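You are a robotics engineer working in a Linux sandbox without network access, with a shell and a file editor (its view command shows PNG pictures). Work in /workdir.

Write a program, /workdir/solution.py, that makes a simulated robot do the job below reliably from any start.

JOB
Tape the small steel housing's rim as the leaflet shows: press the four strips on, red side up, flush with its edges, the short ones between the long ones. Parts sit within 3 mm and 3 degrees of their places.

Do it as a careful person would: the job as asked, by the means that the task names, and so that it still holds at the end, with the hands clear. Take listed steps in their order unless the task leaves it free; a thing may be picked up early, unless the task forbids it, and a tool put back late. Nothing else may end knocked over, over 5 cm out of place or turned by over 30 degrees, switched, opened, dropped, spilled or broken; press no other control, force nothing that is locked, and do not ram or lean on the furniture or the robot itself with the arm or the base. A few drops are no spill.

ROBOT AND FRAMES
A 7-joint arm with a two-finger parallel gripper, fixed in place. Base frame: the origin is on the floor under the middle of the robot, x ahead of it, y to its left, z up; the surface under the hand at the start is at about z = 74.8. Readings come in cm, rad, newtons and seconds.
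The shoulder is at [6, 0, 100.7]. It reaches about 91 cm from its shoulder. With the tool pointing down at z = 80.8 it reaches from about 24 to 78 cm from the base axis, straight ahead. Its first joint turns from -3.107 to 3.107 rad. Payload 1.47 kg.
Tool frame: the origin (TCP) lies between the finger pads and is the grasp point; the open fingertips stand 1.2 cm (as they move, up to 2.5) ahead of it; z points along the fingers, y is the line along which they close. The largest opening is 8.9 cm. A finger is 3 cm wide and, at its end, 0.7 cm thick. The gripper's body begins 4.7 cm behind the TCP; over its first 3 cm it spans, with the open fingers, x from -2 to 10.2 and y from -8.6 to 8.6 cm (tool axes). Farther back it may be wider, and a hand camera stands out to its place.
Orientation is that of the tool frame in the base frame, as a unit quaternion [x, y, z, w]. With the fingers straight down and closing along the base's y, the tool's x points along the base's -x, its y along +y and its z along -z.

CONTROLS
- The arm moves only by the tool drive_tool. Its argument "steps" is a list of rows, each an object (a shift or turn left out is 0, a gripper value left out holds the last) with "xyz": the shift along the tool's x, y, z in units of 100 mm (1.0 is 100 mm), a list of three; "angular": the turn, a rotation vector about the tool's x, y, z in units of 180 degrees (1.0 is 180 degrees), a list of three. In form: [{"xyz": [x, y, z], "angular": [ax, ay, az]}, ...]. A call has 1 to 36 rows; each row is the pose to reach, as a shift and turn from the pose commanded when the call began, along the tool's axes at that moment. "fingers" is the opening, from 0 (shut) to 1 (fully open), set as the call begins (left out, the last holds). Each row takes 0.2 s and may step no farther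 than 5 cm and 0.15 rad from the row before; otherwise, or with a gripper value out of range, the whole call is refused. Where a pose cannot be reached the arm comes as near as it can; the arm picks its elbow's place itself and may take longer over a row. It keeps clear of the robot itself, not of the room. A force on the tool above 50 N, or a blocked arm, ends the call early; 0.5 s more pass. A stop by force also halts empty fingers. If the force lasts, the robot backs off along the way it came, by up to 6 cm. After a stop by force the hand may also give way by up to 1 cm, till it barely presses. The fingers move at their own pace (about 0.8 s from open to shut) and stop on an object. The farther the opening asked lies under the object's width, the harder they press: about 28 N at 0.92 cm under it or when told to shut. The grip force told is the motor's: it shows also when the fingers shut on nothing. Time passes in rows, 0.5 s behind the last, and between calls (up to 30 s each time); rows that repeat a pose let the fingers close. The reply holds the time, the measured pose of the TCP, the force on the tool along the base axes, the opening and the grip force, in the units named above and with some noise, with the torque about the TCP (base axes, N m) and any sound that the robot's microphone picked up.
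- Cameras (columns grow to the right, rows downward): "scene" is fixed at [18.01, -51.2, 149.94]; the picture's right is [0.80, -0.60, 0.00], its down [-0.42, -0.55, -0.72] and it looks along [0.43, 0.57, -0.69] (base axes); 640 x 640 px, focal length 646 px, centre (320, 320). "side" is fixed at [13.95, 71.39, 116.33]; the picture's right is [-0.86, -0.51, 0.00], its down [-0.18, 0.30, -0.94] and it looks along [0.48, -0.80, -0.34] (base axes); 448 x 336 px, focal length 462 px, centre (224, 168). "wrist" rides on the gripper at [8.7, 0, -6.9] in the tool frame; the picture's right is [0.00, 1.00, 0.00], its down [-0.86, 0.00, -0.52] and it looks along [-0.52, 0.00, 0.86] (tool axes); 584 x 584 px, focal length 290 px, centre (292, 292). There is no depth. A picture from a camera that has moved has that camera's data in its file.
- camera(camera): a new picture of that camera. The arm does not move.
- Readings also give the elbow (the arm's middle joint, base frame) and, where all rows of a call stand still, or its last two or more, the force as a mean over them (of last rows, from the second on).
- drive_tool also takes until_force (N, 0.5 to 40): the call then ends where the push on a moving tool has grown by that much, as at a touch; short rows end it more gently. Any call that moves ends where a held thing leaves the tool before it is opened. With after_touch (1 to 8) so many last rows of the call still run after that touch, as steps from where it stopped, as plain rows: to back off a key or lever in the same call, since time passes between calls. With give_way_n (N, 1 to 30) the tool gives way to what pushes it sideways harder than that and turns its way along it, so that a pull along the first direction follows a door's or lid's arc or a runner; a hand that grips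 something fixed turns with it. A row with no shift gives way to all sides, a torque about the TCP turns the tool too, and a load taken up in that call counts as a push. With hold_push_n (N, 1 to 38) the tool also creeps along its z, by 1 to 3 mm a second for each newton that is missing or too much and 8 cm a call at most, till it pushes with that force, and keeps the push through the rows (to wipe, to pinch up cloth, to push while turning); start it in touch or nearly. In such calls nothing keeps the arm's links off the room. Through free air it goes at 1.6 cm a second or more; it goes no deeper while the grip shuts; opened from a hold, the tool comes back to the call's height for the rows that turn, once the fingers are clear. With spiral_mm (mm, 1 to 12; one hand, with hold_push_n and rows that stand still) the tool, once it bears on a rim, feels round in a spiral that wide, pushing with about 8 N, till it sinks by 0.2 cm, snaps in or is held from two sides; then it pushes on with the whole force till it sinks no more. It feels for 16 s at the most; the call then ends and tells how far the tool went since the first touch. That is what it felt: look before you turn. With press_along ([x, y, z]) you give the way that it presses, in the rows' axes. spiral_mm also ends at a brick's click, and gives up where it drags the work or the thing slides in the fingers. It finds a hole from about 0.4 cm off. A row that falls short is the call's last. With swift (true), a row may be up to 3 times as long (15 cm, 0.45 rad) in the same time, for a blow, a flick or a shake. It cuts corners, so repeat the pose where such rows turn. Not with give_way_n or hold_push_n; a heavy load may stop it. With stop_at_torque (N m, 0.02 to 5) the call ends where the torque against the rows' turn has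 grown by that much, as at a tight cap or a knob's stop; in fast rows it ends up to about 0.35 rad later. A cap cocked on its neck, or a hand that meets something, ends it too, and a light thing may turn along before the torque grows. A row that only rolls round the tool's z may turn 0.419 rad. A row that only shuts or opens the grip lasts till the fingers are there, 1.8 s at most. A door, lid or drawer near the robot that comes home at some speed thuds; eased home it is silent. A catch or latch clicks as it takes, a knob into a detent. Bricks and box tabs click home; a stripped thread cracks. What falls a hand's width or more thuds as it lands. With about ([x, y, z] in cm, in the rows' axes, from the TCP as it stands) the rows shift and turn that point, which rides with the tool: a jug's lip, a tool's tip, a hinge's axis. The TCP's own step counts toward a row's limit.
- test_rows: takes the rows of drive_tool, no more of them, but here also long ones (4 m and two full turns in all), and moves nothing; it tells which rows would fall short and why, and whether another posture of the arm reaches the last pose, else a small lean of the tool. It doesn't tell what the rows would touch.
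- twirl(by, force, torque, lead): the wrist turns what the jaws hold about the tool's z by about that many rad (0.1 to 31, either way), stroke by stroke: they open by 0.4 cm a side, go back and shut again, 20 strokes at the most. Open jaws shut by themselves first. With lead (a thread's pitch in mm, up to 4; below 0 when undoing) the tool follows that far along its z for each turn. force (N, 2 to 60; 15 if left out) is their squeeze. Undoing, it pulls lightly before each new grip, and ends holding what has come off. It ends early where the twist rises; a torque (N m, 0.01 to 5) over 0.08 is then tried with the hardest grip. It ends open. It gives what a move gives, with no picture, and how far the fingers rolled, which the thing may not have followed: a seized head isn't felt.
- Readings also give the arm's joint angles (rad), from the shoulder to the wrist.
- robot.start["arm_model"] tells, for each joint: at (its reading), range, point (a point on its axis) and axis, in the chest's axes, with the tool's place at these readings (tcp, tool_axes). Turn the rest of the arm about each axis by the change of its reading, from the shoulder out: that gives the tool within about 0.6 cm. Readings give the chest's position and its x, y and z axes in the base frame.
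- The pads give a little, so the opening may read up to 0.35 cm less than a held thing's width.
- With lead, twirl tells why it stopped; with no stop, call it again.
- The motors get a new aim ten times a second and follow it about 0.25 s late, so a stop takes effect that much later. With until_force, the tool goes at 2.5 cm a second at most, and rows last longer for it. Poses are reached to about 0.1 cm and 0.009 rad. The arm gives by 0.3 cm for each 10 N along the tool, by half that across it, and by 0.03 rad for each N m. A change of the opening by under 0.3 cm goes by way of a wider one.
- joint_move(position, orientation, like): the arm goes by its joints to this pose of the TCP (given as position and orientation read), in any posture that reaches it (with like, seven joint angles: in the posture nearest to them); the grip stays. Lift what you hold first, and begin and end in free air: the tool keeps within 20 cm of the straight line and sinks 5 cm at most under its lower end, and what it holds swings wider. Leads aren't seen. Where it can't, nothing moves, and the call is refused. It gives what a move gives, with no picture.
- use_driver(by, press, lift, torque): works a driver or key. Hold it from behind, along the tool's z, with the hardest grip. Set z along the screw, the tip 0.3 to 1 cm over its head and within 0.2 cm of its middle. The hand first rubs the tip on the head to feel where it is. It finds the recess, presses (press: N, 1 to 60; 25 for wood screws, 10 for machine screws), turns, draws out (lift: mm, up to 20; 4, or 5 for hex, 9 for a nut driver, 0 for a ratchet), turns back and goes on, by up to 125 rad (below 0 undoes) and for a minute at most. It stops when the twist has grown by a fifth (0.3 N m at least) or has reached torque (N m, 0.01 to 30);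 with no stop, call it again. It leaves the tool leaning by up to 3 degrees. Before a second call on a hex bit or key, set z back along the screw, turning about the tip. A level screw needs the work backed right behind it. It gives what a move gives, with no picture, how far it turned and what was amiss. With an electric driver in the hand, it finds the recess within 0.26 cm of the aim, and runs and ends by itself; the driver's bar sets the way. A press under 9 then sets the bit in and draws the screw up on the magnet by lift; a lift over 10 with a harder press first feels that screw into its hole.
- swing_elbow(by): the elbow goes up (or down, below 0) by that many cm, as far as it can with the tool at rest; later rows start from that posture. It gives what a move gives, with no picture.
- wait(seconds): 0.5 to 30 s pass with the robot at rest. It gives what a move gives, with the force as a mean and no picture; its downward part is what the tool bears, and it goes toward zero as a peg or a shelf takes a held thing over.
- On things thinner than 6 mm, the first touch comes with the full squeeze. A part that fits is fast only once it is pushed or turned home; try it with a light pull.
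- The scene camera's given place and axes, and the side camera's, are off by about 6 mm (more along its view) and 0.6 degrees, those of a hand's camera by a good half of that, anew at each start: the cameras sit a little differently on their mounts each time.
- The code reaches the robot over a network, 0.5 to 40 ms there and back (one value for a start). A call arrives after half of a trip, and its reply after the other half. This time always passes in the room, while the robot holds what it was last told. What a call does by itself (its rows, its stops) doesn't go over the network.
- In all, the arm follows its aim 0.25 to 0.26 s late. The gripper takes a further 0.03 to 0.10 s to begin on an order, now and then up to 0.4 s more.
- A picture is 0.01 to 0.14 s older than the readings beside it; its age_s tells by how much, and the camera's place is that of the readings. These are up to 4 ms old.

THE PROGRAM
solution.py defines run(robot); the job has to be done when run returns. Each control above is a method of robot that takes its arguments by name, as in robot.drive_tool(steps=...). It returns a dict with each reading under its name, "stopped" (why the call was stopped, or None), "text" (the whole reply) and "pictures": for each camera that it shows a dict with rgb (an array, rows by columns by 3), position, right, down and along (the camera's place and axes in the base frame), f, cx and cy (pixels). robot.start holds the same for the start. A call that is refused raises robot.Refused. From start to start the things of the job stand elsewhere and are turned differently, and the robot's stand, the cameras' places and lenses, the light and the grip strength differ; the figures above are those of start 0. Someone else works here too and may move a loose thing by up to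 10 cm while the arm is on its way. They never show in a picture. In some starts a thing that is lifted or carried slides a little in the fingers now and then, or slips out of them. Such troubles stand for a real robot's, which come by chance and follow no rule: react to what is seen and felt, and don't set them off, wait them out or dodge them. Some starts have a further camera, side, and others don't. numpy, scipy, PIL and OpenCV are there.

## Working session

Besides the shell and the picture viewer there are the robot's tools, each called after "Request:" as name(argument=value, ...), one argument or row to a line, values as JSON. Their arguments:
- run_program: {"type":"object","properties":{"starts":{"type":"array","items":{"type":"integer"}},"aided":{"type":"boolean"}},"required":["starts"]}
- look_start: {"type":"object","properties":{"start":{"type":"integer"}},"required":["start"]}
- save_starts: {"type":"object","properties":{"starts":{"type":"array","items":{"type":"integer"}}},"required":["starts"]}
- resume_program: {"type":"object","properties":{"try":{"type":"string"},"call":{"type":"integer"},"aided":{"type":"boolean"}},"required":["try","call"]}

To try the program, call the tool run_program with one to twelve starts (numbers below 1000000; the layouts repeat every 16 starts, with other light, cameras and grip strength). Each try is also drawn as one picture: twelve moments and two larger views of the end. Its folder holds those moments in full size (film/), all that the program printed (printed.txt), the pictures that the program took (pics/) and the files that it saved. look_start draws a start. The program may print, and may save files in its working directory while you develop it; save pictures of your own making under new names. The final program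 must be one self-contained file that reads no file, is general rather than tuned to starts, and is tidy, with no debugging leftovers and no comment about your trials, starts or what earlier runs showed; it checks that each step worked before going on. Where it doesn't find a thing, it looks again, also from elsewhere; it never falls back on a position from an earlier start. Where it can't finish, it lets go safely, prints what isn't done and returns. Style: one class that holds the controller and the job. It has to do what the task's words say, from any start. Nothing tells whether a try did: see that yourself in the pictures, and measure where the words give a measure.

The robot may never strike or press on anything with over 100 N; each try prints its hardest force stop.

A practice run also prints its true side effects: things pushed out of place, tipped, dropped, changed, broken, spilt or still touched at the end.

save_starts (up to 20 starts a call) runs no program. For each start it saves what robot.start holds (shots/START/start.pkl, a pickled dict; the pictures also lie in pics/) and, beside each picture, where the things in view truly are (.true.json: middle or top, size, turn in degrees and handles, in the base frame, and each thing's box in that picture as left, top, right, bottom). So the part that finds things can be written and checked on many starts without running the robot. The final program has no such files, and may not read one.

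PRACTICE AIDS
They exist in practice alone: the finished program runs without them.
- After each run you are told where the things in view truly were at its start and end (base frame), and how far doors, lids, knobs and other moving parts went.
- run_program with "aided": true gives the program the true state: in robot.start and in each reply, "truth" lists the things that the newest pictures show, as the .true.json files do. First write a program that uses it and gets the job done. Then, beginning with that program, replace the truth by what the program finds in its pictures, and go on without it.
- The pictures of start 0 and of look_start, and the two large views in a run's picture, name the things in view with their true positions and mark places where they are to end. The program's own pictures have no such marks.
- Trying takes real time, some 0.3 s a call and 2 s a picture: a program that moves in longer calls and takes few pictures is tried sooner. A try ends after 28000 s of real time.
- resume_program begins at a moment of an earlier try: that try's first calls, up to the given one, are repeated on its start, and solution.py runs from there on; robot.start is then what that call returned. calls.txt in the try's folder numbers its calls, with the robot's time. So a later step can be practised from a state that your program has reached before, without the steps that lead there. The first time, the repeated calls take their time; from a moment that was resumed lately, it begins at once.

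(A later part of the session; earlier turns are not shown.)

```bash
cd /workdir; ls; ls dev; wc -l dev/core.py dev/spy.py; cat dev/core.py
```

```text
all_scene.png
all_wrist.png
dev
leaf.png
m.py
pics
runs
shots
solution.py
start0
v.png
core.py
e1.py
e10.py
e11.py
e12.py
e13.py
e14.py
e15.py
e16.py
e17.py
e2.py
e3.py
e4.py
e5.py
e6.py
e7.py
e8.py
e9.py
geo.py
lib.py
mk.sh
mont.py
spy.py
t_dbg.py
t_fit.py
t_spot.py
t_strip.py
  736 dev/core.py
   54 dev/spy.py
  790 total
"""Tape the rim of the small steel housing: two long foam strips, then two short ones between them."""
from types import SimpleNamespace

import cv2
import numpy as np
from scipy.ndimage import map_coordinates
from scipy.optimize import least_squares
from scipy.spatial.transform import Rotation

UP = np.array([0., 0., 1.])
TABLE = 74.8
HALF = np.array([12., 8.])
RIM = 2.
DEPTH = 8.2
LONG, SHORT, WIDE, THICK = 23.8, 11.4, 1.9, .2
SHOULDER = np.array([6., 0., 100.7])
LENS = np.array([8.7, 0., -6.9])
TIP, PAD, SPAN = 2.5, 1.5, 8.9
OPEN, SHUT = 3., 1.45
HAND = np.array([(x, y, z) for xs, ys, zs in (
    ((-1.6, 0, 1.6), (-3.4, 3.4), (0, -2)), ((-1.8, 1.8), (-5, -3, 3, 5), (-2.5, -4.7)),
    ((-2.5, 0, 2.5), (-6.5, -3, 0, 3, 6.5), (-5.2, -8)), ((-5.5, 0, 5.5), (-6, 0, 6), (-10, -16, -22, -28)),
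    ((5, 8, 10.4), (-2.8, 0, 2.8), (-4.7, -9))) for x in xs for y in ys for z in zs], float)
PLACES = (('near long strip', LONG, (0., -7.), 0.), ('far long strip', LONG, (0., 7.), 0.),
          ('left short strip', SHORT, (-11., 0.), np.pi / 2), ('right short strip', SHORT, (11., 0.), np.pi / 2))


def turn(vector):
    return Rotation.from_rotvec(vector).as_matrix()


def upright(heading, pitch=0.):
    x = np.array([np.cos(heading), np.sin(heading), 0.])
    return np.column_stack([x, np.cross(x, UP), -UP]) @ turn([0., pitch, 0.])


def wrap(angle):
    return (angle + np.pi) % (2 * np.pi) - np.pi


class Taper:
    def __init__(self, robot):
        self.robot = robot
        self.note(robot.start)
        self.mount = np.zeros(6)
        self.housing = None
        self.carrying = False
        self.taped, self.waiting, self.bumps = [], [], []
        self.spots = {LONG: [], SHORT: []}

    def note(self, reply):
        self.reply = reply
        self.position = np.array(reply['position'], float)
        self.axes = Rotation.from_quat(reply['orientation']).as_matrix()

    @staticmethod
    def heading(axes):
        return np.arctan2(axes[0, 1], -axes[1, 1])

    @staticmethod
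    def reaches(position, axes):
        wrist = position - 24.7 * axes[:, 2] - SHOULDER
        along = wrist @ axes[:, 2]
        across = np.linalg.norm(wrist - along * axes[:, 2])
        return np.hypot(across - 7.6, along) < 63.7 and np.hypot(*position[:2]) > 27

    def within_reach(self, position, axes):
        inward = (SHOULDER - position) * [1, 1, 0]
        for share in np.arange(0, .4, .01):
            if self.reaches(position + share * inward, axes):
                return position + share * inward
        return position

    def follow(self, poses, **options):
        rows = [{'xyz': (self.axes.T @ (position - self.position) / 10).tolist(),
                 'angular': (Rotation.from_matrix(self.axes.T @ axes).as_rotvec() / np.pi).tolist()}
                for position, axes in poses]
        self.note(self.robot.drive_tool(steps=rows, **options))
        return self.reply['stopped']

    def move(self, position, axes=None, step=3., **options):
        axes = self.axes if axes is None else axes
        while True:
            swing = self.heading(axes) - self.heading(self.axes)
            tilt = Rotation.from_matrix((turn(swing * UP) @ self.axes).T @ axes).as_rotvec()
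            way = position - self.position
            count = 1 + int(max(np.linalg.norm(way) / step, (abs(swing) + np.linalg.norm(tilt)) / .12))
            poses = [(self.position + share * way, turn(share * swing * UP) @ self.axes @ turn(share * tilt))
                     for share in np.arange(1, min(count, 35) + 1) / count]
            stopped = self.follow(poses + poses[-1:], **options)
            if stopped or count <= 35 or np.linalg.norm(self.position - poses[-1][0]) > 1:
                return stopped

    def travel(self, position, axes=None, step=3.):
        axes = self.axes if axes is None else axes
        for _ in range(3):
            stopped = self.move(position, axes, step)
            if self.carrying and not self.holding():
                raise RuntimeError('the strip slipped out of the fingers')
            if np.linalg.norm(self.position - position) < 1:
                return
            if stopped and 'left the tool' not in stopped:
                break
        raise RuntimeError('the hand did not get to where it was sent')

    def settle(self, position, axes, slack=.06):
        for _ in range(8):
            error = abs(self.axes.T @ (position - self.position)) / [1.3, 1, 2]
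            twist = abs(Rotation.from_matrix(self.axes.T @ axes).as_rotvec()) / [2, 3, 1]
            if error.max() < slack and twist.max() < slack / 18:
                return
            self.travel(position, axes)

    def touch(self, way, step=.1):
        start = self.position
        for _ in range(3):
            if not self.move(start + way, step=step, until_force=3.):
                return False
            before = self.position
            if self.move(before + way * .3 / np.linalg.norm(way), step=.1, until_force=3.):
                return True
        return True

    def rise(self, height=4.):
        gap = self.housing[2] + height - self.corner(self.position, self.axes)[2]
        if gap > .5:
            self.travel(self.position + min(gap, 6) * UP, step=1.5)
        if gap > 6.5:
            self.travel(self.within_reach(self.position + (gap - 6) * UP, self.axes), step=1.5)

    @staticmethod
    def corner(position, axes):
        return position + axes @ [-PAD * np.sign(axes[2, 0]), 0., TIP]

    def holding(self):
        return self.reply['gripper_force'] > 2 and self.reply['width'] > WIDE - .35

    def fingers(self, width):
        self.note(self.robot.drive_tool(steps=[{}] * 3, fingers=width / SPAN))

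    def home(self, position, heading):
        bearing = np.arctan2(position[1], position[0])
        self.note(self.robot.joint_move(
            position=position.tolist(), orientation=Rotation.from_matrix(upright(heading)).as_quat().tolist(),
            like=[bearing, .2, 0., 1.8, 0., 1.2, bearing - heading]))

    def view(self, picture):
        return SimpleNamespace(
            rgb=picture['rgb'], eye=np.array(picture['position'], float), focal=picture['f'],
            axes=np.column_stack([picture['right'], picture['down'], picture['along']]),
            centre=np.array([picture['cx'], picture['cy']]) - .5, tool=(self.position, self.axes))

    def snap(self):
        return self.view(self.robot.camera(camera='wrist')['pictures']['wrist'])

    def viewpoint(self, target, heading, height, aside):
        level = upright(heading)
        eye = height * (UP + .21 * level[:, 0]) + aside * level[:, 1]
        leans = [(roll, pitch) for pitch in (0, -.15, .15, -.3, .3) for roll in (0, -.2, .2, -.4, .4)]
        poses = []
        for roll, pitch in leans:
            axes = level @ turn([0, pitch, 0]) @ turn([roll, 0, 0])
            if abs(np.arctan2(aside, height) - roll) < .55:
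                poses.append((target + turn(pitch * level[:, 1]) @ eye - axes @ LENS, axes))
        return next((pose for pose in poses if self.reaches(*pose) and self.clearance(*pose) > 3), poses[0])

    def look(self, target, heading, height, asides=(-.3, 0., .3)):
        height = max(height, self.housing[2] + 17 - target[2])
        outward = np.sign(upright(heading)[:, 1] @ (target - SHOULDER))
        for shift in (0, .1, .2, .3, .4):
            poses = [self.viewpoint(target, heading, height, (aside - shift * outward) * height) for aside in asides]
            if all(self.reaches(*pose) for pose in poses):
                break
        self.rise()
        views = []
        for position, axes in sorted(poses, key=lambda pose: pose[0] @ (poses[-1][0] - poses[0][0]) * np.sign(
                (poses[-1][0] - poses[0][0]) @ (poses[-1][0] + poses[0][0] - 2 * self.position))):
            self.travel(self.within_reach(position, axes), axes)
            views.append(self.snap())
        return views

    def camera(self, view, mount=None):
        mount = self.mount if mount is None else mount
        return view.eye + view.axes @ mount[:3], view.axes @ turn(mount[3:])

    def project(self, view, points, mount=None):
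        eye, axes = self.camera(view, mount)
        local = (points - eye) @ axes
        return view.centre + view.focal * local[..., :2] / np.maximum(local[..., 2:], .1)

    def finger_row(self, view):
        position, axes = view.tool
        return self.project(view, position + axes @ [PAD + .5, 0., TIP])[1]

    def trace(self, view, image, outline, reach):
        points, tangents, outward = outline
        at = self.project(view, points)
        along = self.project(view, points + .05 * tangents) - at
        along /= np.linalg.norm(along, axis=1, keepdims=True) + 1e-9
        normal = along[:, ::-1] * [1, -1]
        spread = np.sum((self.project(view, points + .05 * outward) - at) * normal, axis=1) / .05
        normal *= np.sign(spread)[:, None]
        limit = np.maximum(reach * abs(spread), 2.)
        offsets = np.arange(-np.ceil(min(limit.max(), 30)) - 1.5, np.ceil(min(limit.max(), 30)) + 2, .5)
        grid = (at[:, None, None] + offsets[:, None, None] * normal[:, None, None]
                + np.arange(-2, 3)[:, None] * along[:, None, None])
        profile = cv2.remap(image, grid.reshape(len(at), -1, 2).astype(np.float32), None, cv2.INTER_CUBIC,
                            borderMode=cv2.BORDER_REPLICATE)
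        profile = profile.reshape(len(at), len(offsets), 5, -1).mean(axis=2)
        fall = profile[:, :-2] - profile[:, 2:]
        fall = fall[..., 0] if image.ndim == 2 else np.linalg.norm(fall, axis=2)
        offsets = offsets[2:-2]
        before, here, after = fall[:, :-2], fall[:, 1:-1], fall[:, 2:]
        peaks = (here >= before) & (here > after) & (here > 4) & (abs(offsets) <= limit[:, None])
        merit = peaks * np.sqrt(abs(here)) * (1 - .6 * (offsets / limit[:, None]) ** 2)
        pick = np.arange(len(at)), merit.argmax(axis=1)
        bend = np.minimum((before - 2 * here + after)[pick], -1e-6)
        shift = offsets[pick[1]] + .25 * (before - after)[pick] / bend
        seen = (at > 4).all(axis=1) & (at[:, 0] < image.shape[1] - 4) & (at[:, 1] < self.finger_row(view))
        return SimpleNamespace(pixel=at + shift[:, None] * normal, normal=normal, shift=shift, seen=seen,
                               found=seen & peaks[pick], strength=here[pick])

    def errors(self, views, edges, points, reach, bloom, mount=None):
        errors = np.concatenate([np.sum((self.project(view, points, mount) - edge.pixel) * edge.normal, 1)[edge.found]
                                 for view, edge in zip(views, edges)]) + bloom
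        scale = .3 + 3 * reach
        return np.sign(errors) * scale * np.sqrt(np.log1p((errors / scale) ** 2))

    @staticmethod
    def rim_outline(housing):
        rows = []
        for half, side in ((HALF, 1), (HALF - RIM, -1)):
            for axis in (0, 1):
                tangent, outward = np.eye(3)[axis], np.eye(3)[1 - axis]
                rows += [(run * tangent + sign * half[1 - axis] * outward, tangent, side * sign * outward)
                         for sign in (-1, 1) for run in np.linspace(.6 - half[axis], half[axis] - .6, 24)]
        points, tangents, outward = np.array(rows).transpose(1, 0, 2) @ turn(housing[3] * UP).T
        return points + housing[:3], tangents, outward

    def fit_housing(self, views, housing, reaches, height=None):
        images = [cv2.GaussianBlur(view.rgb.astype(np.float32), (0, 0), .7) for view in views]
        for reach in reaches:
            edges = [self.trace(view, image, self.rim_outline(housing), reach) for view, image in zip(views, images)]

            def misfit(values):
                points = self.rim_outline(values[:4])[0]
                return np.r_[self.errors(views, edges, points, reach, values[10], values[4:10]),
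                             values[4:] / [.3, .3, .6, .005, .005, .005, .3],
                             0 if height is None else 500 * (values[2] - height)]

            values = least_squares(misfit, np.r_[housing, self.mount, 0], x_scale='jac', max_nfev=20).x
            housing, self.mount = values[:4], values[4:10]
        edges = [self.trace(view, image, self.rim_outline(housing), .1) for view, image in zip(views, images)]
        self.edges = edges
        agree = sum(np.sum(edge.found & (abs(edge.shift) < 1.2)) for edge in edges)
        return housing, agree / max(1, sum(edge.seen.sum() for edge in edges))

    def local(self, points):
        return (points - self.housing[:3]) @ turn(self.housing[3] * UP)

    def world(self, points):
        return self.housing[:3] + np.asarray(points, float) @ turn(self.housing[3] * UP).T

    def hidden(self, view, points):
        eye, points = self.local(self.camera(view)[0]), self.local(points)
        way = (eye - points) * (np.maximum(-points[:, 2], 0) / (eye[2] - points[:, 2]))[:, None]
        over = [(abs(points + share * way)[:, :2] < HALF + .1).all(axis=1) for share in np.linspace(0, 1, 8)]
        through = (abs(points + way)[:, :2] < HALF - RIM - .1).all(axis=1)
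        return (points[:, 2] < -.4) & np.any(over, axis=0) & ~(over[0] & through)

    @staticmethod
    def red(view):
        rgb = cv2.GaussianBlur(view.rgb.astype(np.float32), (0, 0), .7)
        mask = rgb[..., 0] - rgb[..., 1:].max(axis=2) > .3 * (rgb[..., 0] + 20)
        return rgb[..., 0] - rgb[..., 1], mask.astype(np.uint8)

    @staticmethod
    def chain(strip):
        heading, roll, slopes = strip.shape[3], strip.shape[4], strip.shape[5:]
        axes = turn(heading * UP) @ turn([roll, 0, 0])
        links = np.cos(slopes)[:, None] * axes[:, 0] + np.sin(slopes)[:, None] * axes[:, 2]
        nodes = np.vstack([np.zeros(3), np.cumsum(links, axis=0)]) * strip.length / len(links)
        return nodes - nodes[len(links) // 2] + strip.shape[:3], links, axes[:, 1]

    def strip_outline(self, strip):
        nodes, links, side = self.chain(strip)
        spine = np.concatenate([nodes[:-1] + share * np.diff(nodes, axis=0) for share in (.15, .38, .62, .85)])
        tips = np.concatenate([nodes[[0, -1]] + share * WIDE * side for share in (-.25, 0, .25)])
        points = np.vstack([spine + side * WIDE / 2, spine - side * WIDE / 2, tips])
        tangents = np.vstack([np.tile(links, (8, 1)), np.tile(side, (6, 1))])
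        outward = np.vstack([np.repeat([side, -side], len(spine), axis=0), np.tile([-links[0], links[-1]], (3, 1))])
        return points, tangents, outward

    def fit_strip(self, views, strip, reaches=(.9, .6, .3, .15)):
        images = [self.red(view)[0] for view in views]

        def outlines(reach):
            outline = self.strip_outline(strip)
< truncated lines 341-488 >
...position in ((52., 0.), (48., -22.), (48., 22.), (36., 0.)):
            self.home(np.r_[position, TABLE + 35], 0.)
            yield self.view(self.robot.camera(camera='scene')['pictures']['scene'])
            yield self.snap()

    def facing(self, heading, near=None):
        near = self.heading(self.axes) if near is None else near
        bearing = np.arctan2(self.housing[1], self.housing[0])
        return min(wrap(heading + np.array([0, np.pi])),
                   key=lambda option: abs(option - near) + 9 * (abs(option - bearing) > 2.2))

    def find_housing(self):
        for view in self.housing_views():
            self.housing = self.spot_housing(view)
            if self.housing is None:
                continue
            self.housing[3] -= np.pi * (self.local(SHOULDER)[1] > 0)
            across = self.facing(self.housing[3] + np.pi / 2, 0.)
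            self.home(self.within_reach(np.r_[self.housing[:2], TABLE + 32], upright(across)), across)
            views = self.look(self.housing[:3], across, 26., [0.])
            closer = self.spot_housing(views[0])
            if closer is None:
                continue
            closer[3] -= np.pi * round((closer[3] - self.housing[3]) / np.pi)
            self.housing, match = self.fit_housing(views, closer, (1., .6, .3))
            if match < .6:
                continue
            views += self.look(self.housing[:3], across - np.pi / 2, 32., [.2])
            views += self.look(self.housing[:3] + 5 * upright(across)[:, 1], across - np.pi / 2, 17., [-.1])
            height = self.feel_rim(across)
            views += self.look(self.housing[:3] - 5 * upright(across)[:, 1], across + np.pi / 2, 17., [-.1])
            views += self.look(self.housing[:3], across + np.pi / 2, 32., [.2])
            self.housing, match = self.fit_housing(views, self.housing, (.9, .5, .25, .12, .1), height)
            if match > .75 and height is not None:
                return
            self.mount = np.zeros(6)
        raise RuntimeError('the housing was not found')

    def feel_rim(self, heading):
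        self.fingers(.5)
        self.travel(self.world([0, RIM / 2 - HALF[1], TIP + 5]), upright(heading))
        self.travel(self.position - 3 * UP)
        touched = self.touch(-4 * UP, step=.15)
        height = self.position[2] - TIP
        self.travel(self.position + 4 * UP)
        self.fingers(OPEN)
        return height if touched else None

    def find_strip(self, length):
        near = [self.world([u, v, -4]) for u, v in ((-27, 2), (27, 2), (0, -18), (0, 0), (-25, -20), (25, -20))]
        if length == SHORT:
            near[:2] = near[1::-1]
        queue = self.spots[length] + [(spot, self.housing[3], 35.) for spot in near]
        queue += [(spot, self.housing[3] + np.pi / 2, 28.) for spot in near]
        for spot, heading, height in queue:
            for _ in range(3):
                views = self.look(spot, self.facing(heading), height)
                strips = [strip for strip in self.find_strips(views, spot) if strip.length == length]
                if not strips:
                    break
                strips.sort(key=lambda strip: (self.undisturbed(strip), np.hypot(*strip.shape[:2])))
                strip = strips[0]
                spot, heading, height = self.station(strip)
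                if all(strip.ends) and strip.share > .85 and strip.match > .85:
                    break
            if strips:
                others = [other for other in strips[1:] if np.linalg.norm(other.shape[:3] - strip.shape[:3]) > 1.5]
                self.waiting = others or self.waiting
                self.spots[length] = [self.station(one) for one in [strip] + self.waiting if one.length == length]
                return strip
        raise LookupError('it is nowhere to be seen')

    def station(self, strip):
        return self.chain(strip)[0].mean(axis=0), strip.shape[3], 12 + .8 * strip.length

    def undisturbed(self, strip):
        return any(np.linalg.norm(other.shape[:3] - strip.shape[:3]) < .5 for other in self.waiting)

    def ground(self, points):
        local = self.local(points)
        beyond = (abs(local[..., :2]) - HALF).max(axis=-1)
        height = np.select([beyond < -RIM - .3, beyond < .3, beyond < 2.8], [1.4 - DEPTH, .2, 1.2 - DEPTH], .8 - DEPTH)
        height = np.maximum(height, np.where(abs(local[..., 0]) < 34, 1.4 * (local[..., 1] - HALF[1] - 4.5), 0) - DEPTH)
        height += self.housing[2]
        for bump in self.bumps:
            near = np.linalg.norm(points[..., :2] - bump[:2], axis=-1) < 1.2
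            height = np.where(near, np.maximum(height, bump[2]), height)
        return height

    def clearance(self, position, axes):
        points = position + HAND @ axes.T
        return np.min(points[:, 2] - self.ground(points))

    def spine(self, strip):
        nodes = self.chain(strip)[0]
        arcs = np.arange(-strip.length / 2, strip.length / 2 + .01, .1)
        knots = np.linspace(-strip.length / 2, strip.length / 2, len(nodes))
        return arcs, np.column_stack([np.interp(arcs, knots, nodes[:, k]) for k in range(3)])

    def plan_grip(self, strip):
        arcs, spine = self.spine(strip)
        roll = strip.shape[4] * (abs(strip.shape[4]) > .15)
        plane = turn(strip.shape[3] * UP) @ turn([roll, 0, 0])
        tips = np.array([(x, y, TIP) for x in (-PAD, 0, PAD) for y in (-2.3, -1, 1, 2.3)])
        bearing = np.arctan2(strip.shape[1], strip.shape[0])
        best = np.inf, None
        for flip in (0., np.pi):
            for pitch in np.radians([0, -10, 10, -20, 20, -30, 30]):
                axes = plane @ upright(flip, pitch)
                if abs(self.heading(axes) - bearing) > 2.5:
                    continue
                for arc, point in zip(arcs[10:-10:5], spine[10:-10:5]):
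                    position = point - TIP * axes[:, 2] - (1.4 - PAD * abs(np.sin(pitch))) * plane[:, 2]
                    feet = position + tips @ axes.T
                    raised = position + max(0, np.max(self.ground(feet) - feet[:, 2])) * plane[:, 2]
                    depth = self.grip_depth(spine, raised, axes)
                    cost = (4 * max(0, 1.25 - depth) + .1 * abs(arc) + abs(pitch)
                            + .1 * abs(self.heading(axes) - self.heading(self.axes)))
                    if (depth > .55 and cost < best[0] and self.reaches(raised + 5 * UP, axes)
                            and self.clearance(raised, axes) > .3):
                        best = cost, SimpleNamespace(position=raised, axes=axes, up=plane[:, 2], depth=depth,
                                                     spare=min(.9, np.linalg.norm(raised - position)))
        return best[1]

    @staticmethod
    def grip_depth(spine, position, axes):
        local = (spine - position) @ axes
        depths = np.sort(TIP - local[(abs(local[:, 0]) < PAD) & (local[:, 2] > -1.5), 2])
        return depths[-8] if len(depths) >= 12 else 0.

    def pick(self, strip):
        arcs, spine = self.spine(strip)
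        for _ in range(4):
            grip = self.plan_grip(strip)
            if grip is None:
                return self.peel(strip)
            hover = grip.position + (grip.depth + 1.5) * grip.up
            self.approach(hover, grip.axes, grip.up)
            self.touch(grip.position - grip.spare * grip.up - self.position, step=.15)
            if self.grip_depth(spine, self.position, self.axes) > max(.55, grip.depth - .35):
                break
            self.bumps += [self.position + self.axes @ [x, y, TIP] for x in (-1, 1) for y in (-1.8, 1.8)]
            self.travel(hover, step=1.)
        else:
            raise RuntimeError('something keeps the fingers from the strip')
        self.fingers(SHUT)
        if not self.holding():
            raise RuntimeError('the fingers did not catch the strip')
        self.carrying = True
        local = (spine - self.position) @ self.axes
        inside = np.flatnonzero((abs(local[:, 0]) < PAD) & (local[:, 2] < TIP) & (local[:, 2] > -1.5))
        sign = np.sign(local[inside[-1], 0] - local[inside[0], 0])
        inside = inside[::int(sign)]
        return SimpleNamespace(points=local[inside] * [1, 0, 1], arcs=sign * arcs[inside], length=strip.length,
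                               pitch=np.arctan2(-self.axes[:, 0] @ grip.up, -self.axes[:, 2] @ grip.up))

    def approach(self, hover, axes, up=UP):
        self.rise()
        above = hover + max(0, self.housing[2] + 3 - self.corner(hover, axes)[2]) * up
        self.travel(self.within_reach(above, axes), axes)
        self.travel(hover, axes, step=2.)
        self.settle(hover, axes, slack=.15)

    def peel(self, strip):
        raise LookupError('it lies flat')

    def plan_lay(self, hold, place):
        side = -np.sign(hold.arcs.mean()) or 1.
        end = -1 if side > 0 else 0
        chord = side * (hold.points[-1] - hold.points[0])
        best = np.inf, None
        for heading in wrap(place.heading + np.array([0, np.pi])):
            for pitch in np.radians(np.arange(-40, 41, 5)):
                axes = upright(heading, pitch)
                forward = upright(heading)[:, 0]
                slope = np.arctan2(-(axes @ chord)[2], side * (axes @ chord) @ forward)
                lift = -self.corner(np.zeros(3), axes)[2]
                outlet = axes @ hold.points[end]
                bow = (lift + outlet[2] - THICK) * np.tan(max(slope, 0) / 2)
                position = place.centre + (hold.arcs[end] - outlet @ forward + side * bow) * forward + lift * UP
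                cost = (abs(pitch) + 3 * max(0, slope - .55, -slope - .05) + .2 * abs(heading - self.heading(self.axes))
                        + 9 * (abs(heading - np.arctan2(position[1], position[0])) > 2.5))
                if cost < best[0] and self.reaches(position + 6 * UP, axes) and self.clearance(position, axes) > .5:
                    best = cost, (position, axes, side * forward)
        if best[1] is None:
            raise LookupError('its place is out of reach')
        return best[1]

    def carry(self, hold, place):
        position, axes, tail = self.plan_lay(hold, place)
        longer = hold.length / 2 + abs(hold.arcs.mean())
        hang = longer * min(.95, .15 + longer / 22)
        slack = min(2.6 * abs(hold.arcs.mean()), hang ** 2 / longer * .75)
        self.rise(hang + 1.5)
        level = self.position[2]
        start = np.r_[(position + slack * tail)[:2], position[2] + hang + 1.5]
        for point in self.detour(start, place):
            self.travel(self.within_reach(np.r_[point[:2], level], self.axes), step=2.)
        self.travel(self.within_reach(start, axes), axes, step=2.)
        shares = np.linspace(1, 0, 6 + int(1.2 * hang))
        self.follow([(self.within_reach(position + slack * share ** 2 * tail + (.7 + share * hang) * UP, axes), axes)
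                     for share in shares])
        self.travel(position + .25 * UP, axes)
        self.settle(position + .25 * UP, axes)
        self.carrying = False
        self.fingers(OPEN + .4)
        self.travel(self.position + 3 * UP, step=1.)
        self.fingers(OPEN)

    def detour(self, goal, place):
        here, there = self.local(self.position), self.local(goal)
        lane = -HALF[1] - 8
        line = here + np.linspace(0, .9, 30)[:, None] * (there - here)
        if not (abs(line[:, :2]) < HALF - RIM + [0, .5]).all(axis=1).any() or (abs(here[:2]) < HALF + 2).all():
            return []
        if place.length == LONG:
            return [self.world([u, lane, 0]) for u in (here[0], there[0])] if there[1] < 0 else []
        out = np.sign(there[0]) * (HALF[0] + 6)
        return [self.world([u, v, 0]) for u, v in ((here[0] * .9, lane), (out, lane), (out, -4))]

    def inspect(self, place):
        views = self.look(place.centre, self.facing(place.heading), 8 + .85 * place.length, (-.2, .2))
        guess = SimpleNamespace(length=place.length, shape=np.r_[
            place.centre + THICK * UP, place.heading, np.zeros(round(place.length / 3) + 1)])
        strip = self.fit_strip(views, guess, (.6, .4, .25, .15))
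        nodes = (self.chain(strip)[0] - place.centre) @ turn(place.heading * UP)
        off = max(abs(nodes[:, 1]).max(), abs(nodes[0, 0] + nodes[-1, 0]) / 2)
        return (off, nodes[:, 2].max() - THICK) if strip.match > .7 else (np.inf, np.inf)

    def press(self, place):
        axes = upright(self.facing(place.heading))
        count = round(place.length / 3)
        runs = (np.arange(count) - (count - 1) / 2) * place.length / count
        spots = [place.centre + run * axes[:, 0] + (TIP + THICK) * UP
                 for run in np.r_[runs[count // 2:], runs[count // 2 - 1::-1]]]
        self.fingers(.5)
        self.approach(spots[0] + 1.5 * UP, axes)
        for spot in spots:
            self.travel(spot + 1.3 * UP, axes)
            self.move(spot + .1 * UP, axes, step=.4)
            for _ in range(4):
                self.note(self.robot.drive_tool(steps=[{}] * 4, hold_push_n=14.))
                if self.reply['force'][2] > 11:
                    break
            else:
                raise RuntimeError('the fingers did not come to bear on the strip')
            self.travel(self.position + 1.6 * UP)
        self.fingers(OPEN)

    def tape(self, place):
        for _ in range(10):
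            try:
                self.carry(self.pick(self.find_strip(place.length)), place)
                self.spots[place.length].insert(0, (place.centre, place.heading, 30.))
                if self.inspect(place)[0] > .26:
                    raise RuntimeError('it is not flush with the rim')
                self.press(place)
                del self.spots[place.length][:2]
                self.taped.append(place)
                return
            except RuntimeError as trouble:
                print(f'{place.name}: {trouble}; trying again')
                if self.carrying:
                    self.spots[place.length].insert(0, (np.r_[self.position[:2], self.housing[2] - 5],
                                                        self.heading(self.axes), 34.))
                self.let_go()
        raise LookupError('too many attempts failed')

    def let_go(self):
        if self.carrying and self.holding():
            self.move(np.r_[self.position[:2], self.housing[2] - DEPTH], step=.4, until_force=4.)
        self.carrying = False
        self.fingers(OPEN)
        self.move(self.position + 3 * UP, step=1.)

    def run(self):
        self.fingers(OPEN)
        self.find_housing()
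        for name, length, centre, heading in PLACES:
            place = SimpleNamespace(name=name, length=length, centre=self.world([*centre, 0]),
                                    heading=self.housing[3] + heading)
            try:
                self.tape(place)
            except LookupError as trouble:
                print(f'not done: the {name}, because {trouble}')
                self.let_go()
        self.rise(15)


def run(robot):
    Taper(robot).run()
```

```bash
cd /workdir; cat dev/spy.py; cat dev/t_fit.py; cat dev/t_strip.py; cat dev/mont.py
```

```text
import pickle, time
np.set_printoptions(precision=2,suppress=True,linewidth=200)
class Spy:
    def __init__(s,r): s.r=r; s.start=r.start; s.truth=r.start.get('truth'); s.t=0; s.n=0
    def __getattr__(s,n):
        f=getattr(s.r,n)
        def g(**k):
            d=f(**k); s.n+=1; s.t=d.get('time_s',s.t)
            if n=='camera': s.truth=d.get('truth')
            if 'out of reach' in d['text']: print('   !! reach',s.n,d['position'],d['text'][-200:])
            if d.get('stopped') and 'as much as was asked' not in d['stopped']: print('   !!',s.n,s.t,d['stopped'][:70],d['position'])
            return d
        return g
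class Dev(Taper):
    def say(s,*a): print(f'[{s.robot.n} {s.robot.t:.0f}s]',*a)
    def true(s,key,near):
        ts=[t for t in s.robot.truth or [] if key in t['name']]
        return min(ts,key=lambda t:np.linalg.norm(np.array(t['centre'][:2])-near[:2])) if ts else None
    def inhand(s,tag):
        if s.robot.truth is None: return
        s.snap(); t=s.true('strip',s.position)
        if t: s.say('  hand',tag,'rel',np.array(t['centre'])-s.position+[0,0,TIP],t['yaw'],t['tilt'],np.array(t['foot_top_z'])-s.position[2]+TIP,s.reply['width'],s.reply['gripper_force'])
    def find_housing(s):
        Taper.find_housing(s); s.say('housing',s.housing[:3],np.degrees(s.housing[3]).round(2),s.mount[:3])
    def look(s,*a,**k):
        v=Taper.look(s,*a,**k); s.lastviews=v; return v
    def find_strips(s,views,spot):
        S=Taper.find_strips(s,views,spot)
        pickle.dump(dict(views=[{k:v for k,v in vars(v).items() if k!='core'} for v in views],spot=spot,housing=s.housing,mount=s.mount,taped=[vars(p) for p in s.taped],truth=s.robot.truth),open(f'f_{s.robot.n:03d}.pkl','wb'))
        s.say('find at',s.local(spot),[(x.length,round(float(x.match),2),round(float(x.share),2)) for x in S]); return S
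    def find_strip(s,length):
        x=Taper.find_strip(s,length); s.say('strip',s.local(x.shape[:3]),np.degrees(x.shape[3:]).round(0)); return x
    def pick(s,strip):
        h=Taper.pick(s,strip); s.say('picked arcs',h.arcs[[0,-1]],'depth',TIP-h.points[[0,-1],2],'pitch',np.degrees(h.pitch).round(0),'head',np.degrees(s.heading(s.axes)).round(0),s.reply['width'],s.reply['gripper_force']); return h
    def settle(s,p,R,slack=.06):
        n=s.robot.n; Taper.settle(s,p,R,slack)
        if slack<.1: s.say('  settled',s.robot.n-n,s.position-p,np.degrees(Rotation.from_matrix(s.axes@R.T).as_rotvec())); s.inhand('low')
    def detour(s,goal,place):
        s.inhand('lifted'); return Taper.detour(s,goal,place)
    def follow(s,poses,**k):
        if s.carrying and len(poses)>5 and poses[-1][0][2]<poses[0][0][2]-1 and not k: s.inhand('over')
        return Taper.follow(s,poses,**k)
    def rel(s,place):
        t=s.true('strip',place.centre); h=s.true('housing',place.centre)
        if t and h: return (np.array(t['centre'])-h['centre']-(place.centre-s.housing[:3]))[:2],t['yaw'],t['foot_top_z'],h['centre'][:2]
    def inspect(s,place):
        r=Taper.inspect(s,place); s.say('INSPECT',place.name,np.round(r,2),s.rel(place)); return r
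def run(robot):
    h=Dev(Spy(robot)); h.run()
    if h.robot.truth:
        h.look(h.housing[:3],0,26,[0.])
        for p in h.taped: h.say('END',p.name,h.rel(p))
import sys,glob,pickle,time; sys.path.insert(0,'dev')
from core import *
np.set_printoptions(precision=3,suppress=True,linewidth=200)
def blank():
    h=Taper.__new__(Taper); h.mount=np.zeros(6); return h
def data(f):
    d=pickle.load(open(f,'rb')); return d,{k:SimpleNamespace(**v[0]) for k,v in d.items() if k!='c'}
if __name__=='__main__':
  rng=np.random.default_rng(0)
  for f in sorted(glob.glob('runs/02[12]*/data.pkl')):
    d,V=data(f); c=d['c']; vs=[V[f'h{i}'] for i in range(5)]
    for rep in range(2):
        h=blank(); t=time.time(); g=np.r_[c,np.pi/2]+rng.uniform(-1,1,4)*[.6,.6,1.,.035]
        g,q0=h.fit_housing(vs[:1],g,(1.,.6,.3))
        g,q=h.fit_housing(vs,g,(.9,.5,.25,.12,.1),None if rep else 82.2)
        print(f[5:16],g[:3]-c,round(np.degrees(g[3]),2),h.mount[:3],np.degrees(h.mount[3:]),round(q0,2),round(q,2),round(time.time()-t,1))
    print('   med shift',[np.round([np.median(e.shift[k*24:k*24+24][e.found[k*24:k*24+24]]) if e.found[k*24:k*24+24].any() else np.nan for k in range(8)],1) for e in h.edges[:3]])
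import sys; sys.path.insert(0,'dev')
from t_fit import *
def overlay(h,views,strips,name):
    ims=[]
    for v in views:
        im=cv2.resize(v.rgb[:400,:,::-1],None,fx=1,fy=1).copy()
        for s in strips:
            for p in h.project(v,h.strip_outline(s)[0]): cv2.circle(im,tuple(np.round(p).astype(int).tolist()),1,(0,255,0) if s.match>.7 else (255,0,0),-1)
        ims.append(im)
    cv2.imwrite(name,np.hstack(ims))
if __name__=='__main__':
  for f in sorted(glob.glob('runs/02[12]*/data.pkl'))[:int(sys.argv[1])]:
    d,V=data(f); c=d['c']; vs=[V[f'h{i}'] for i in range(5)]
    h=blank(); g,q=h.fit_housing(vs,np.r_[c,np.pi/2],(.9,.5,.25,.12,.1),82.2); h.housing=g
    print(f[5:16],g[:3]-c,round(np.degrees(g[3]),2),q)
    for k,spot in (('l',[0,27,0]),('m',[7.6,28,0]),('s',[0,-27,0]),('t',[7.5,-23,0])):
        vs=[V[f'{k}{i}'] for i in range(3)]; t=time.time(); S=h.find_strips(vs,c+spot); print('  ',k,round(time.time()-t,1))
        for s in S:
            n=h.chain(s)[0]; print('      ',s.length,round(s.match,2),round(s.share,2),*np.array(s.ends)*1,(n[1:]+n[:-1]).mean(0)/2-c*[1,1,0],s.shape[2].round(2),np.degrees(s.shape[3:]).round(1))
        overlay(h,vs,S,f'/tmp/o_{f[9:16].strip("/")}_{k}.png')
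import sys,cv2,numpy as np
# usage: mont.py out cols size files...
out,cols,size=sys.argv[1],int(sys.argv[2]),int(sys.argv[3]); ims=[]
for f in sys.argv[4:]:
    crop=None
    if '@' in f: f,c=f.split('@'); crop=list(map(int,c.split(',')))
    im=cv2.imread(f)
    if crop: im=im[crop[1]:crop[3],crop[0]:crop[2]]
    k=size/max(im.shape[:2]); im=cv2.resize(im,None,fx=k,fy=k,interpolation=cv2.INTER_CUBIC if k>1 else cv2.INTER_AREA)
    ims.append((im,f.split('/')[-1]))
Hh=max(i.shape[0] for i,_ in ims); W=max(i.shape[1] for i,_ in ims); o=[]
for im,n in ims:
    c=np.zeros((Hh,W,3),np.uint8); c[:im.shape[0],:im.shape[1]]=im; cv2.putText(c,n,(3,14),0,0.45,(0,255,255),1); o.append(c)
while len(o)%cols: o.append(np.zeros_like(o[0]))
cv2.imwrite(out,np.vstack([np.hstack(o[i:i+cols]) for i in range(0,len(o),cols)]))
```

```bash
cd /workdir; sed -n 268,430p dev/core.py
```

```text
        through = (abs(points + way)[:, :2] < HALF - RIM - .1).all(axis=1)
        return (points[:, 2] < -.4) & np.any(over, axis=0) & ~(over[0] & through)

    @staticmethod
    def red(view):
        rgb = cv2.GaussianBlur(view.rgb.astype(np.float32), (0, 0), .7)
        mask = rgb[..., 0] - rgb[..., 1:].max(axis=2) > .3 * (rgb[..., 0] + 20)
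        return rgb[..., 0] - rgb[..., 1], mask.astype(np.uint8)

    @staticmethod
    def chain(strip):
        heading, roll, slopes = strip.shape[3], strip.shape[4], strip.shape[5:]
        axes = turn(heading * UP) @ turn([roll, 0, 0])
        links = np.cos(slopes)[:, None] * axes[:, 0] + np.sin(slopes)[:, None] * axes[:, 2]
        nodes = np.vstack([np.zeros(3), np.cumsum(links, axis=0)]) * strip.length / len(links)
        return nodes - nodes[len(links) // 2] + strip.shape[:3], links, axes[:, 1]

    def strip_outline(self, strip):
        nodes, links, side = self.chain(strip)
        spine = np.concatenate([nodes[:-1] + share * np.diff(nodes, axis=0) for share in (.15, .38, .62, .85)])
        tips = np.concatenate([nodes[[0, -1]] + share * WIDE * side for share in (-.25, 0, .25)])
        points = np.vstack([spine + side * WIDE / 2, spine - side * WIDE / 2, tips])
        tangents = np.vstack([np.tile(links, (8, 1)), np.tile(side, (6, 1))])
        outward = np.vstack([np.repeat([side, -side], len(spine), axis=0), np.tile([-links[0], links[-1]], (3, 1))])
        return points, tangents, outward

    def fit_strip(self, views, strip, reaches=(.9, .6, .3, .15)):
        images = [self.red(view)[0] for view in views]

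        def outlines(reach):
            outline = self.strip_outline(strip)
            edges = [self.trace(view, image, outline, reach) for view, image in zip(views, images)]
            for view, edge in zip(views, edges):
                edge.seen &= ~self.hidden(view, outline[0])
                edge.found &= edge.seen & (edge.strength > 10)
            return edges

        for reach in reaches:
            edges, before = outlines(reach), strip.shape

            def misfit(values):
                points = self.strip_outline(SimpleNamespace(length=strip.length, shape=values[:-1]))[0]
                return np.r_[self.errors(views, edges, points, reach, values[-1]), values[-1] / .3, 5 * values[4],
                             2 * np.diff(values[5:-1]), .5 * (values[:-1] - before)]

            shape = least_squares(misfit, np.r_[before, 0], x_scale='jac', max_nfev=12).x[:-1]
            strip = SimpleNamespace(length=strip.length, shape=shape)
        edges = outlines(.1)
        good = np.array([edge.found & (abs(edge.shift) < 1.5) for edge in edges])
        seen = np.array([edge.seen for edge in edges])
        ends = [(good[:, end::2].sum(), seen[:, end::2].sum()) for end in (-6, -5)]
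        strip.match = min([good.sum() / max(seen.sum(), 1)] + [(hit + 2) / (count + 2) + .3 for hit, count in ends])
        strip.share = np.mean(good.sum(axis=0) >= min(2, len(views)))
        strip.ends = [hit > 1 for hit, _ in ends]
        return strip

    def red_depth(self, views, points):
        depths = []
        for view in views:
            eye, axes = self.camera(view)
            pixels = self.project(view, points)[..., ::-1].T
            depth = map_coordinates(view.core, pixels, order=0, cval=-1.)
            depth *= abs((points - eye) @ axes[:, 2]) / view.focal
            depths.append(np.where((depth < 0) | self.hidden(view, points), np.nan, depth))
        return np.array(depths)

    def red_points(self, views, spot):
        levels = self.housing[2] + np.arange(-DEPTH - 1.5, 4.5, .3)
        grid = np.arange(-24, 24.1, .4)
        points = np.stack(np.meshgrid(grid + spot[0], grid + spot[1], levels), axis=-1).reshape(-1, 3)
        points = points[(self.local(points)[:, 1] < HALF[1] + 6) | (np.hypot(*points.T[:2]) < 74)]
        for place in self.taped:
            offset = abs((points - place.centre) @ turn(place.heading * UP))
            points = points[(offset > [place.length / 2 + .5, 1.3, 3.]).any(axis=1)]
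        votes = 0
        for view in views:
            mask = cv2.morphologyEx(self.red(view)[1], cv2.MORPH_CLOSE, np.ones((5, 5)))
            view.core = cv2.distanceTransform(mask, cv2.DIST_L2, 3)
            view.core[int(self.finger_row(view)):] = -1
            votes += map_coordinates(view.core, self.project(view, points)[:, ::-1].T, order=0) > 1
        points = points[votes >= 2]
        depths = self.red_depth(views, points)
        depth = np.nan_to_num(depths, nan=9).min(axis=0)
        keep = (depth > .35) & (np.isfinite(depths).sum(axis=0) >= 2)
        return points[keep], np.minimum(depth[keep], 1) ** 3

    @staticmethod
    def densest_run(points, weights):
        best = 0, None
        for heading in np.radians(np.arange(0, 180, 3)):
            plan = points @ turn(heading * UP)
            cells = ((plan - plan.min(axis=0))[:, :2] / [1, .4]).astype(int)
            density = np.zeros(cells.max(axis=0) + 1)
            np.add.at(density, tuple(cells.T), weights)
            density = cv2.blur(np.sqrt(density), (3, 13), borderType=cv2.BORDER_CONSTANT)
            if density.max() > best[0]:
                best = density.max(), cells - np.unravel_index(density.argmax(), density.shape)
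        cells = best[1]
        band = abs(cells[:, 1]) <= 3
        filled = np.unique(cells[band, 0])
        runs = np.split(filled, np.flatnonzero(np.diff(filled) > 4) + 1)
        return band & np.isin(cells[:, 0], min(runs, key=lambda run: abs(run).min()))

    def guesses(self, views, points, weights):
        flat = np.r_[np.linalg.eigh(np.cov(points[:, :2].T, aweights=weights))[1][:, -1], 0]
        axis = np.linalg.eigh(np.cov(points.T, aweights=weights ** 2))[1][:, -1]
        bins = np.floor(points @ axis * np.sign(axis @ flat) / 1.5)
        slices = [bins == k for k in np.unique(bins)]
        slices = [part for part in slices if weights[part].sum() > .25 * weights.sum() / len(slices)]
        if len(slices) < 3:
            return []
        spine = np.array([np.average(points[part], axis=0, weights=weights[part] ** 2) for part in slices])
        spine[1:-1] = (spine[:-2] + 2 * spine[1:-1] + spine[2:]) / 4
        outs = spine[[0, -1]] - spine[[2, -3]]
        outs *= 20 / np.linalg.norm(outs, axis=1, keepdims=True)
        spine = np.vstack([spine[0] + outs[0], spine, spine[-1] + outs[1]])
        arc = np.r_[0, np.cumsum(np.linalg.norm(np.diff(spine, axis=0), axis=1))]
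        spine = np.column_stack([np.interp(np.arange(0, arc[-1], .1), arc, spine[:, k]) for k in range(3)])
        votes = np.nansum(np.sign(self.red_depth(views, spine) - .02), axis=0) / len(views)
        votes -= .02 * (spine[:, 2] < self.housing[2] - DEPTH - 1)
        windows = [(np.convolve(votes, np.ones(round(length * 10)), 'valid'), length) for length in (LONG, SHORT)]
        strips = []
        for sums, length in windows:
            if sums.max() > .6 * max(sums.max() for sums, _ in windows):
                nodes = spine[(sums.argmax() + np.linspace(0, length * 10 - 1, round(length / 3) + 1)).astype(int)]
                links = np.diff(nodes, axis=0)
                strips.append(SimpleNamespace(length=length, shape=np.r_[
                    nodes[len(links) // 2], np.arctan2(flat[1], flat[0]), 0, np.arctan2(links[:, 2], links @ flat)]))
        return strips

    def find_strips(self, views, spot):
        points, weights = self.red_points(views, spot)
        strips = []
        for _ in range(6):
            if len(points) < 30:
                break
            run = self.densest_run(points, weights)
            if run.sum() > 20:
                fits = [self.fit_strip(views, guess) for guess in self.guesses(views, points[run], weights[run])]
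                fits = [fit for fit in fits if fit.match > .75 and fit.share > .45]
                strips += sorted(fits, key=lambda fit: -fit.match - .3 * fit.share)[:1]
            points, weights = points[~run], weights[~run]
        return strips

    def spot_housing(self, view):
        cell, size, pad, level = .33, 300, 55, TABLE + 8
        image = cv2.GaussianBlur(cv2.cvtColor(view.rgb, cv2.COLOR_RGB2LAB).astype(np.float32), (0, 0), 1.2)
        lens = np.array([[view.focal, 0, view.centre[0]], [0, view.focal, view.centre[1]], [0, 0, 1]]) @ view.axes.T
        scales = np.exp(np.arange(-.3, .3, .025))
        scales = scales[abs((view.eye[2] - level) * (1 - 1 / scales)) < 6]
        best = 0, None
        for heading in np.radians(np.arange(0, 180, 4)):
            steps = cell * turn(heading * UP)[:, :2]
            origin = [55., 0., level] - steps @ [size / 2, size / 2] - view.eye
            plan = cv2.warpPerspective(image, lens @ np.c_[steps, origin], (size, size),
                                       flags=cv2.INTER_LINEAR | cv2.WARP_INVERSE_MAP, borderValue=(np.nan,) * 3)
            lines = []
            for half, flat in zip(HALF, (plan, plan.transpose(1, 0, 2))):
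                edge = np.linalg.norm(cv2.blur(np.nan_to_num(flat[2:] - flat[:-2]), (7, 1)), axis=2)
                edge = cv2.blur(edge / (edge + 8), (int(1.8 * (half - RIM) / cell) | 1, 1))
                lines.append(np.pad(edge, ((pad + 1, pad + 1), (0, 0))))
            for scale in scales:
                sides = []
```

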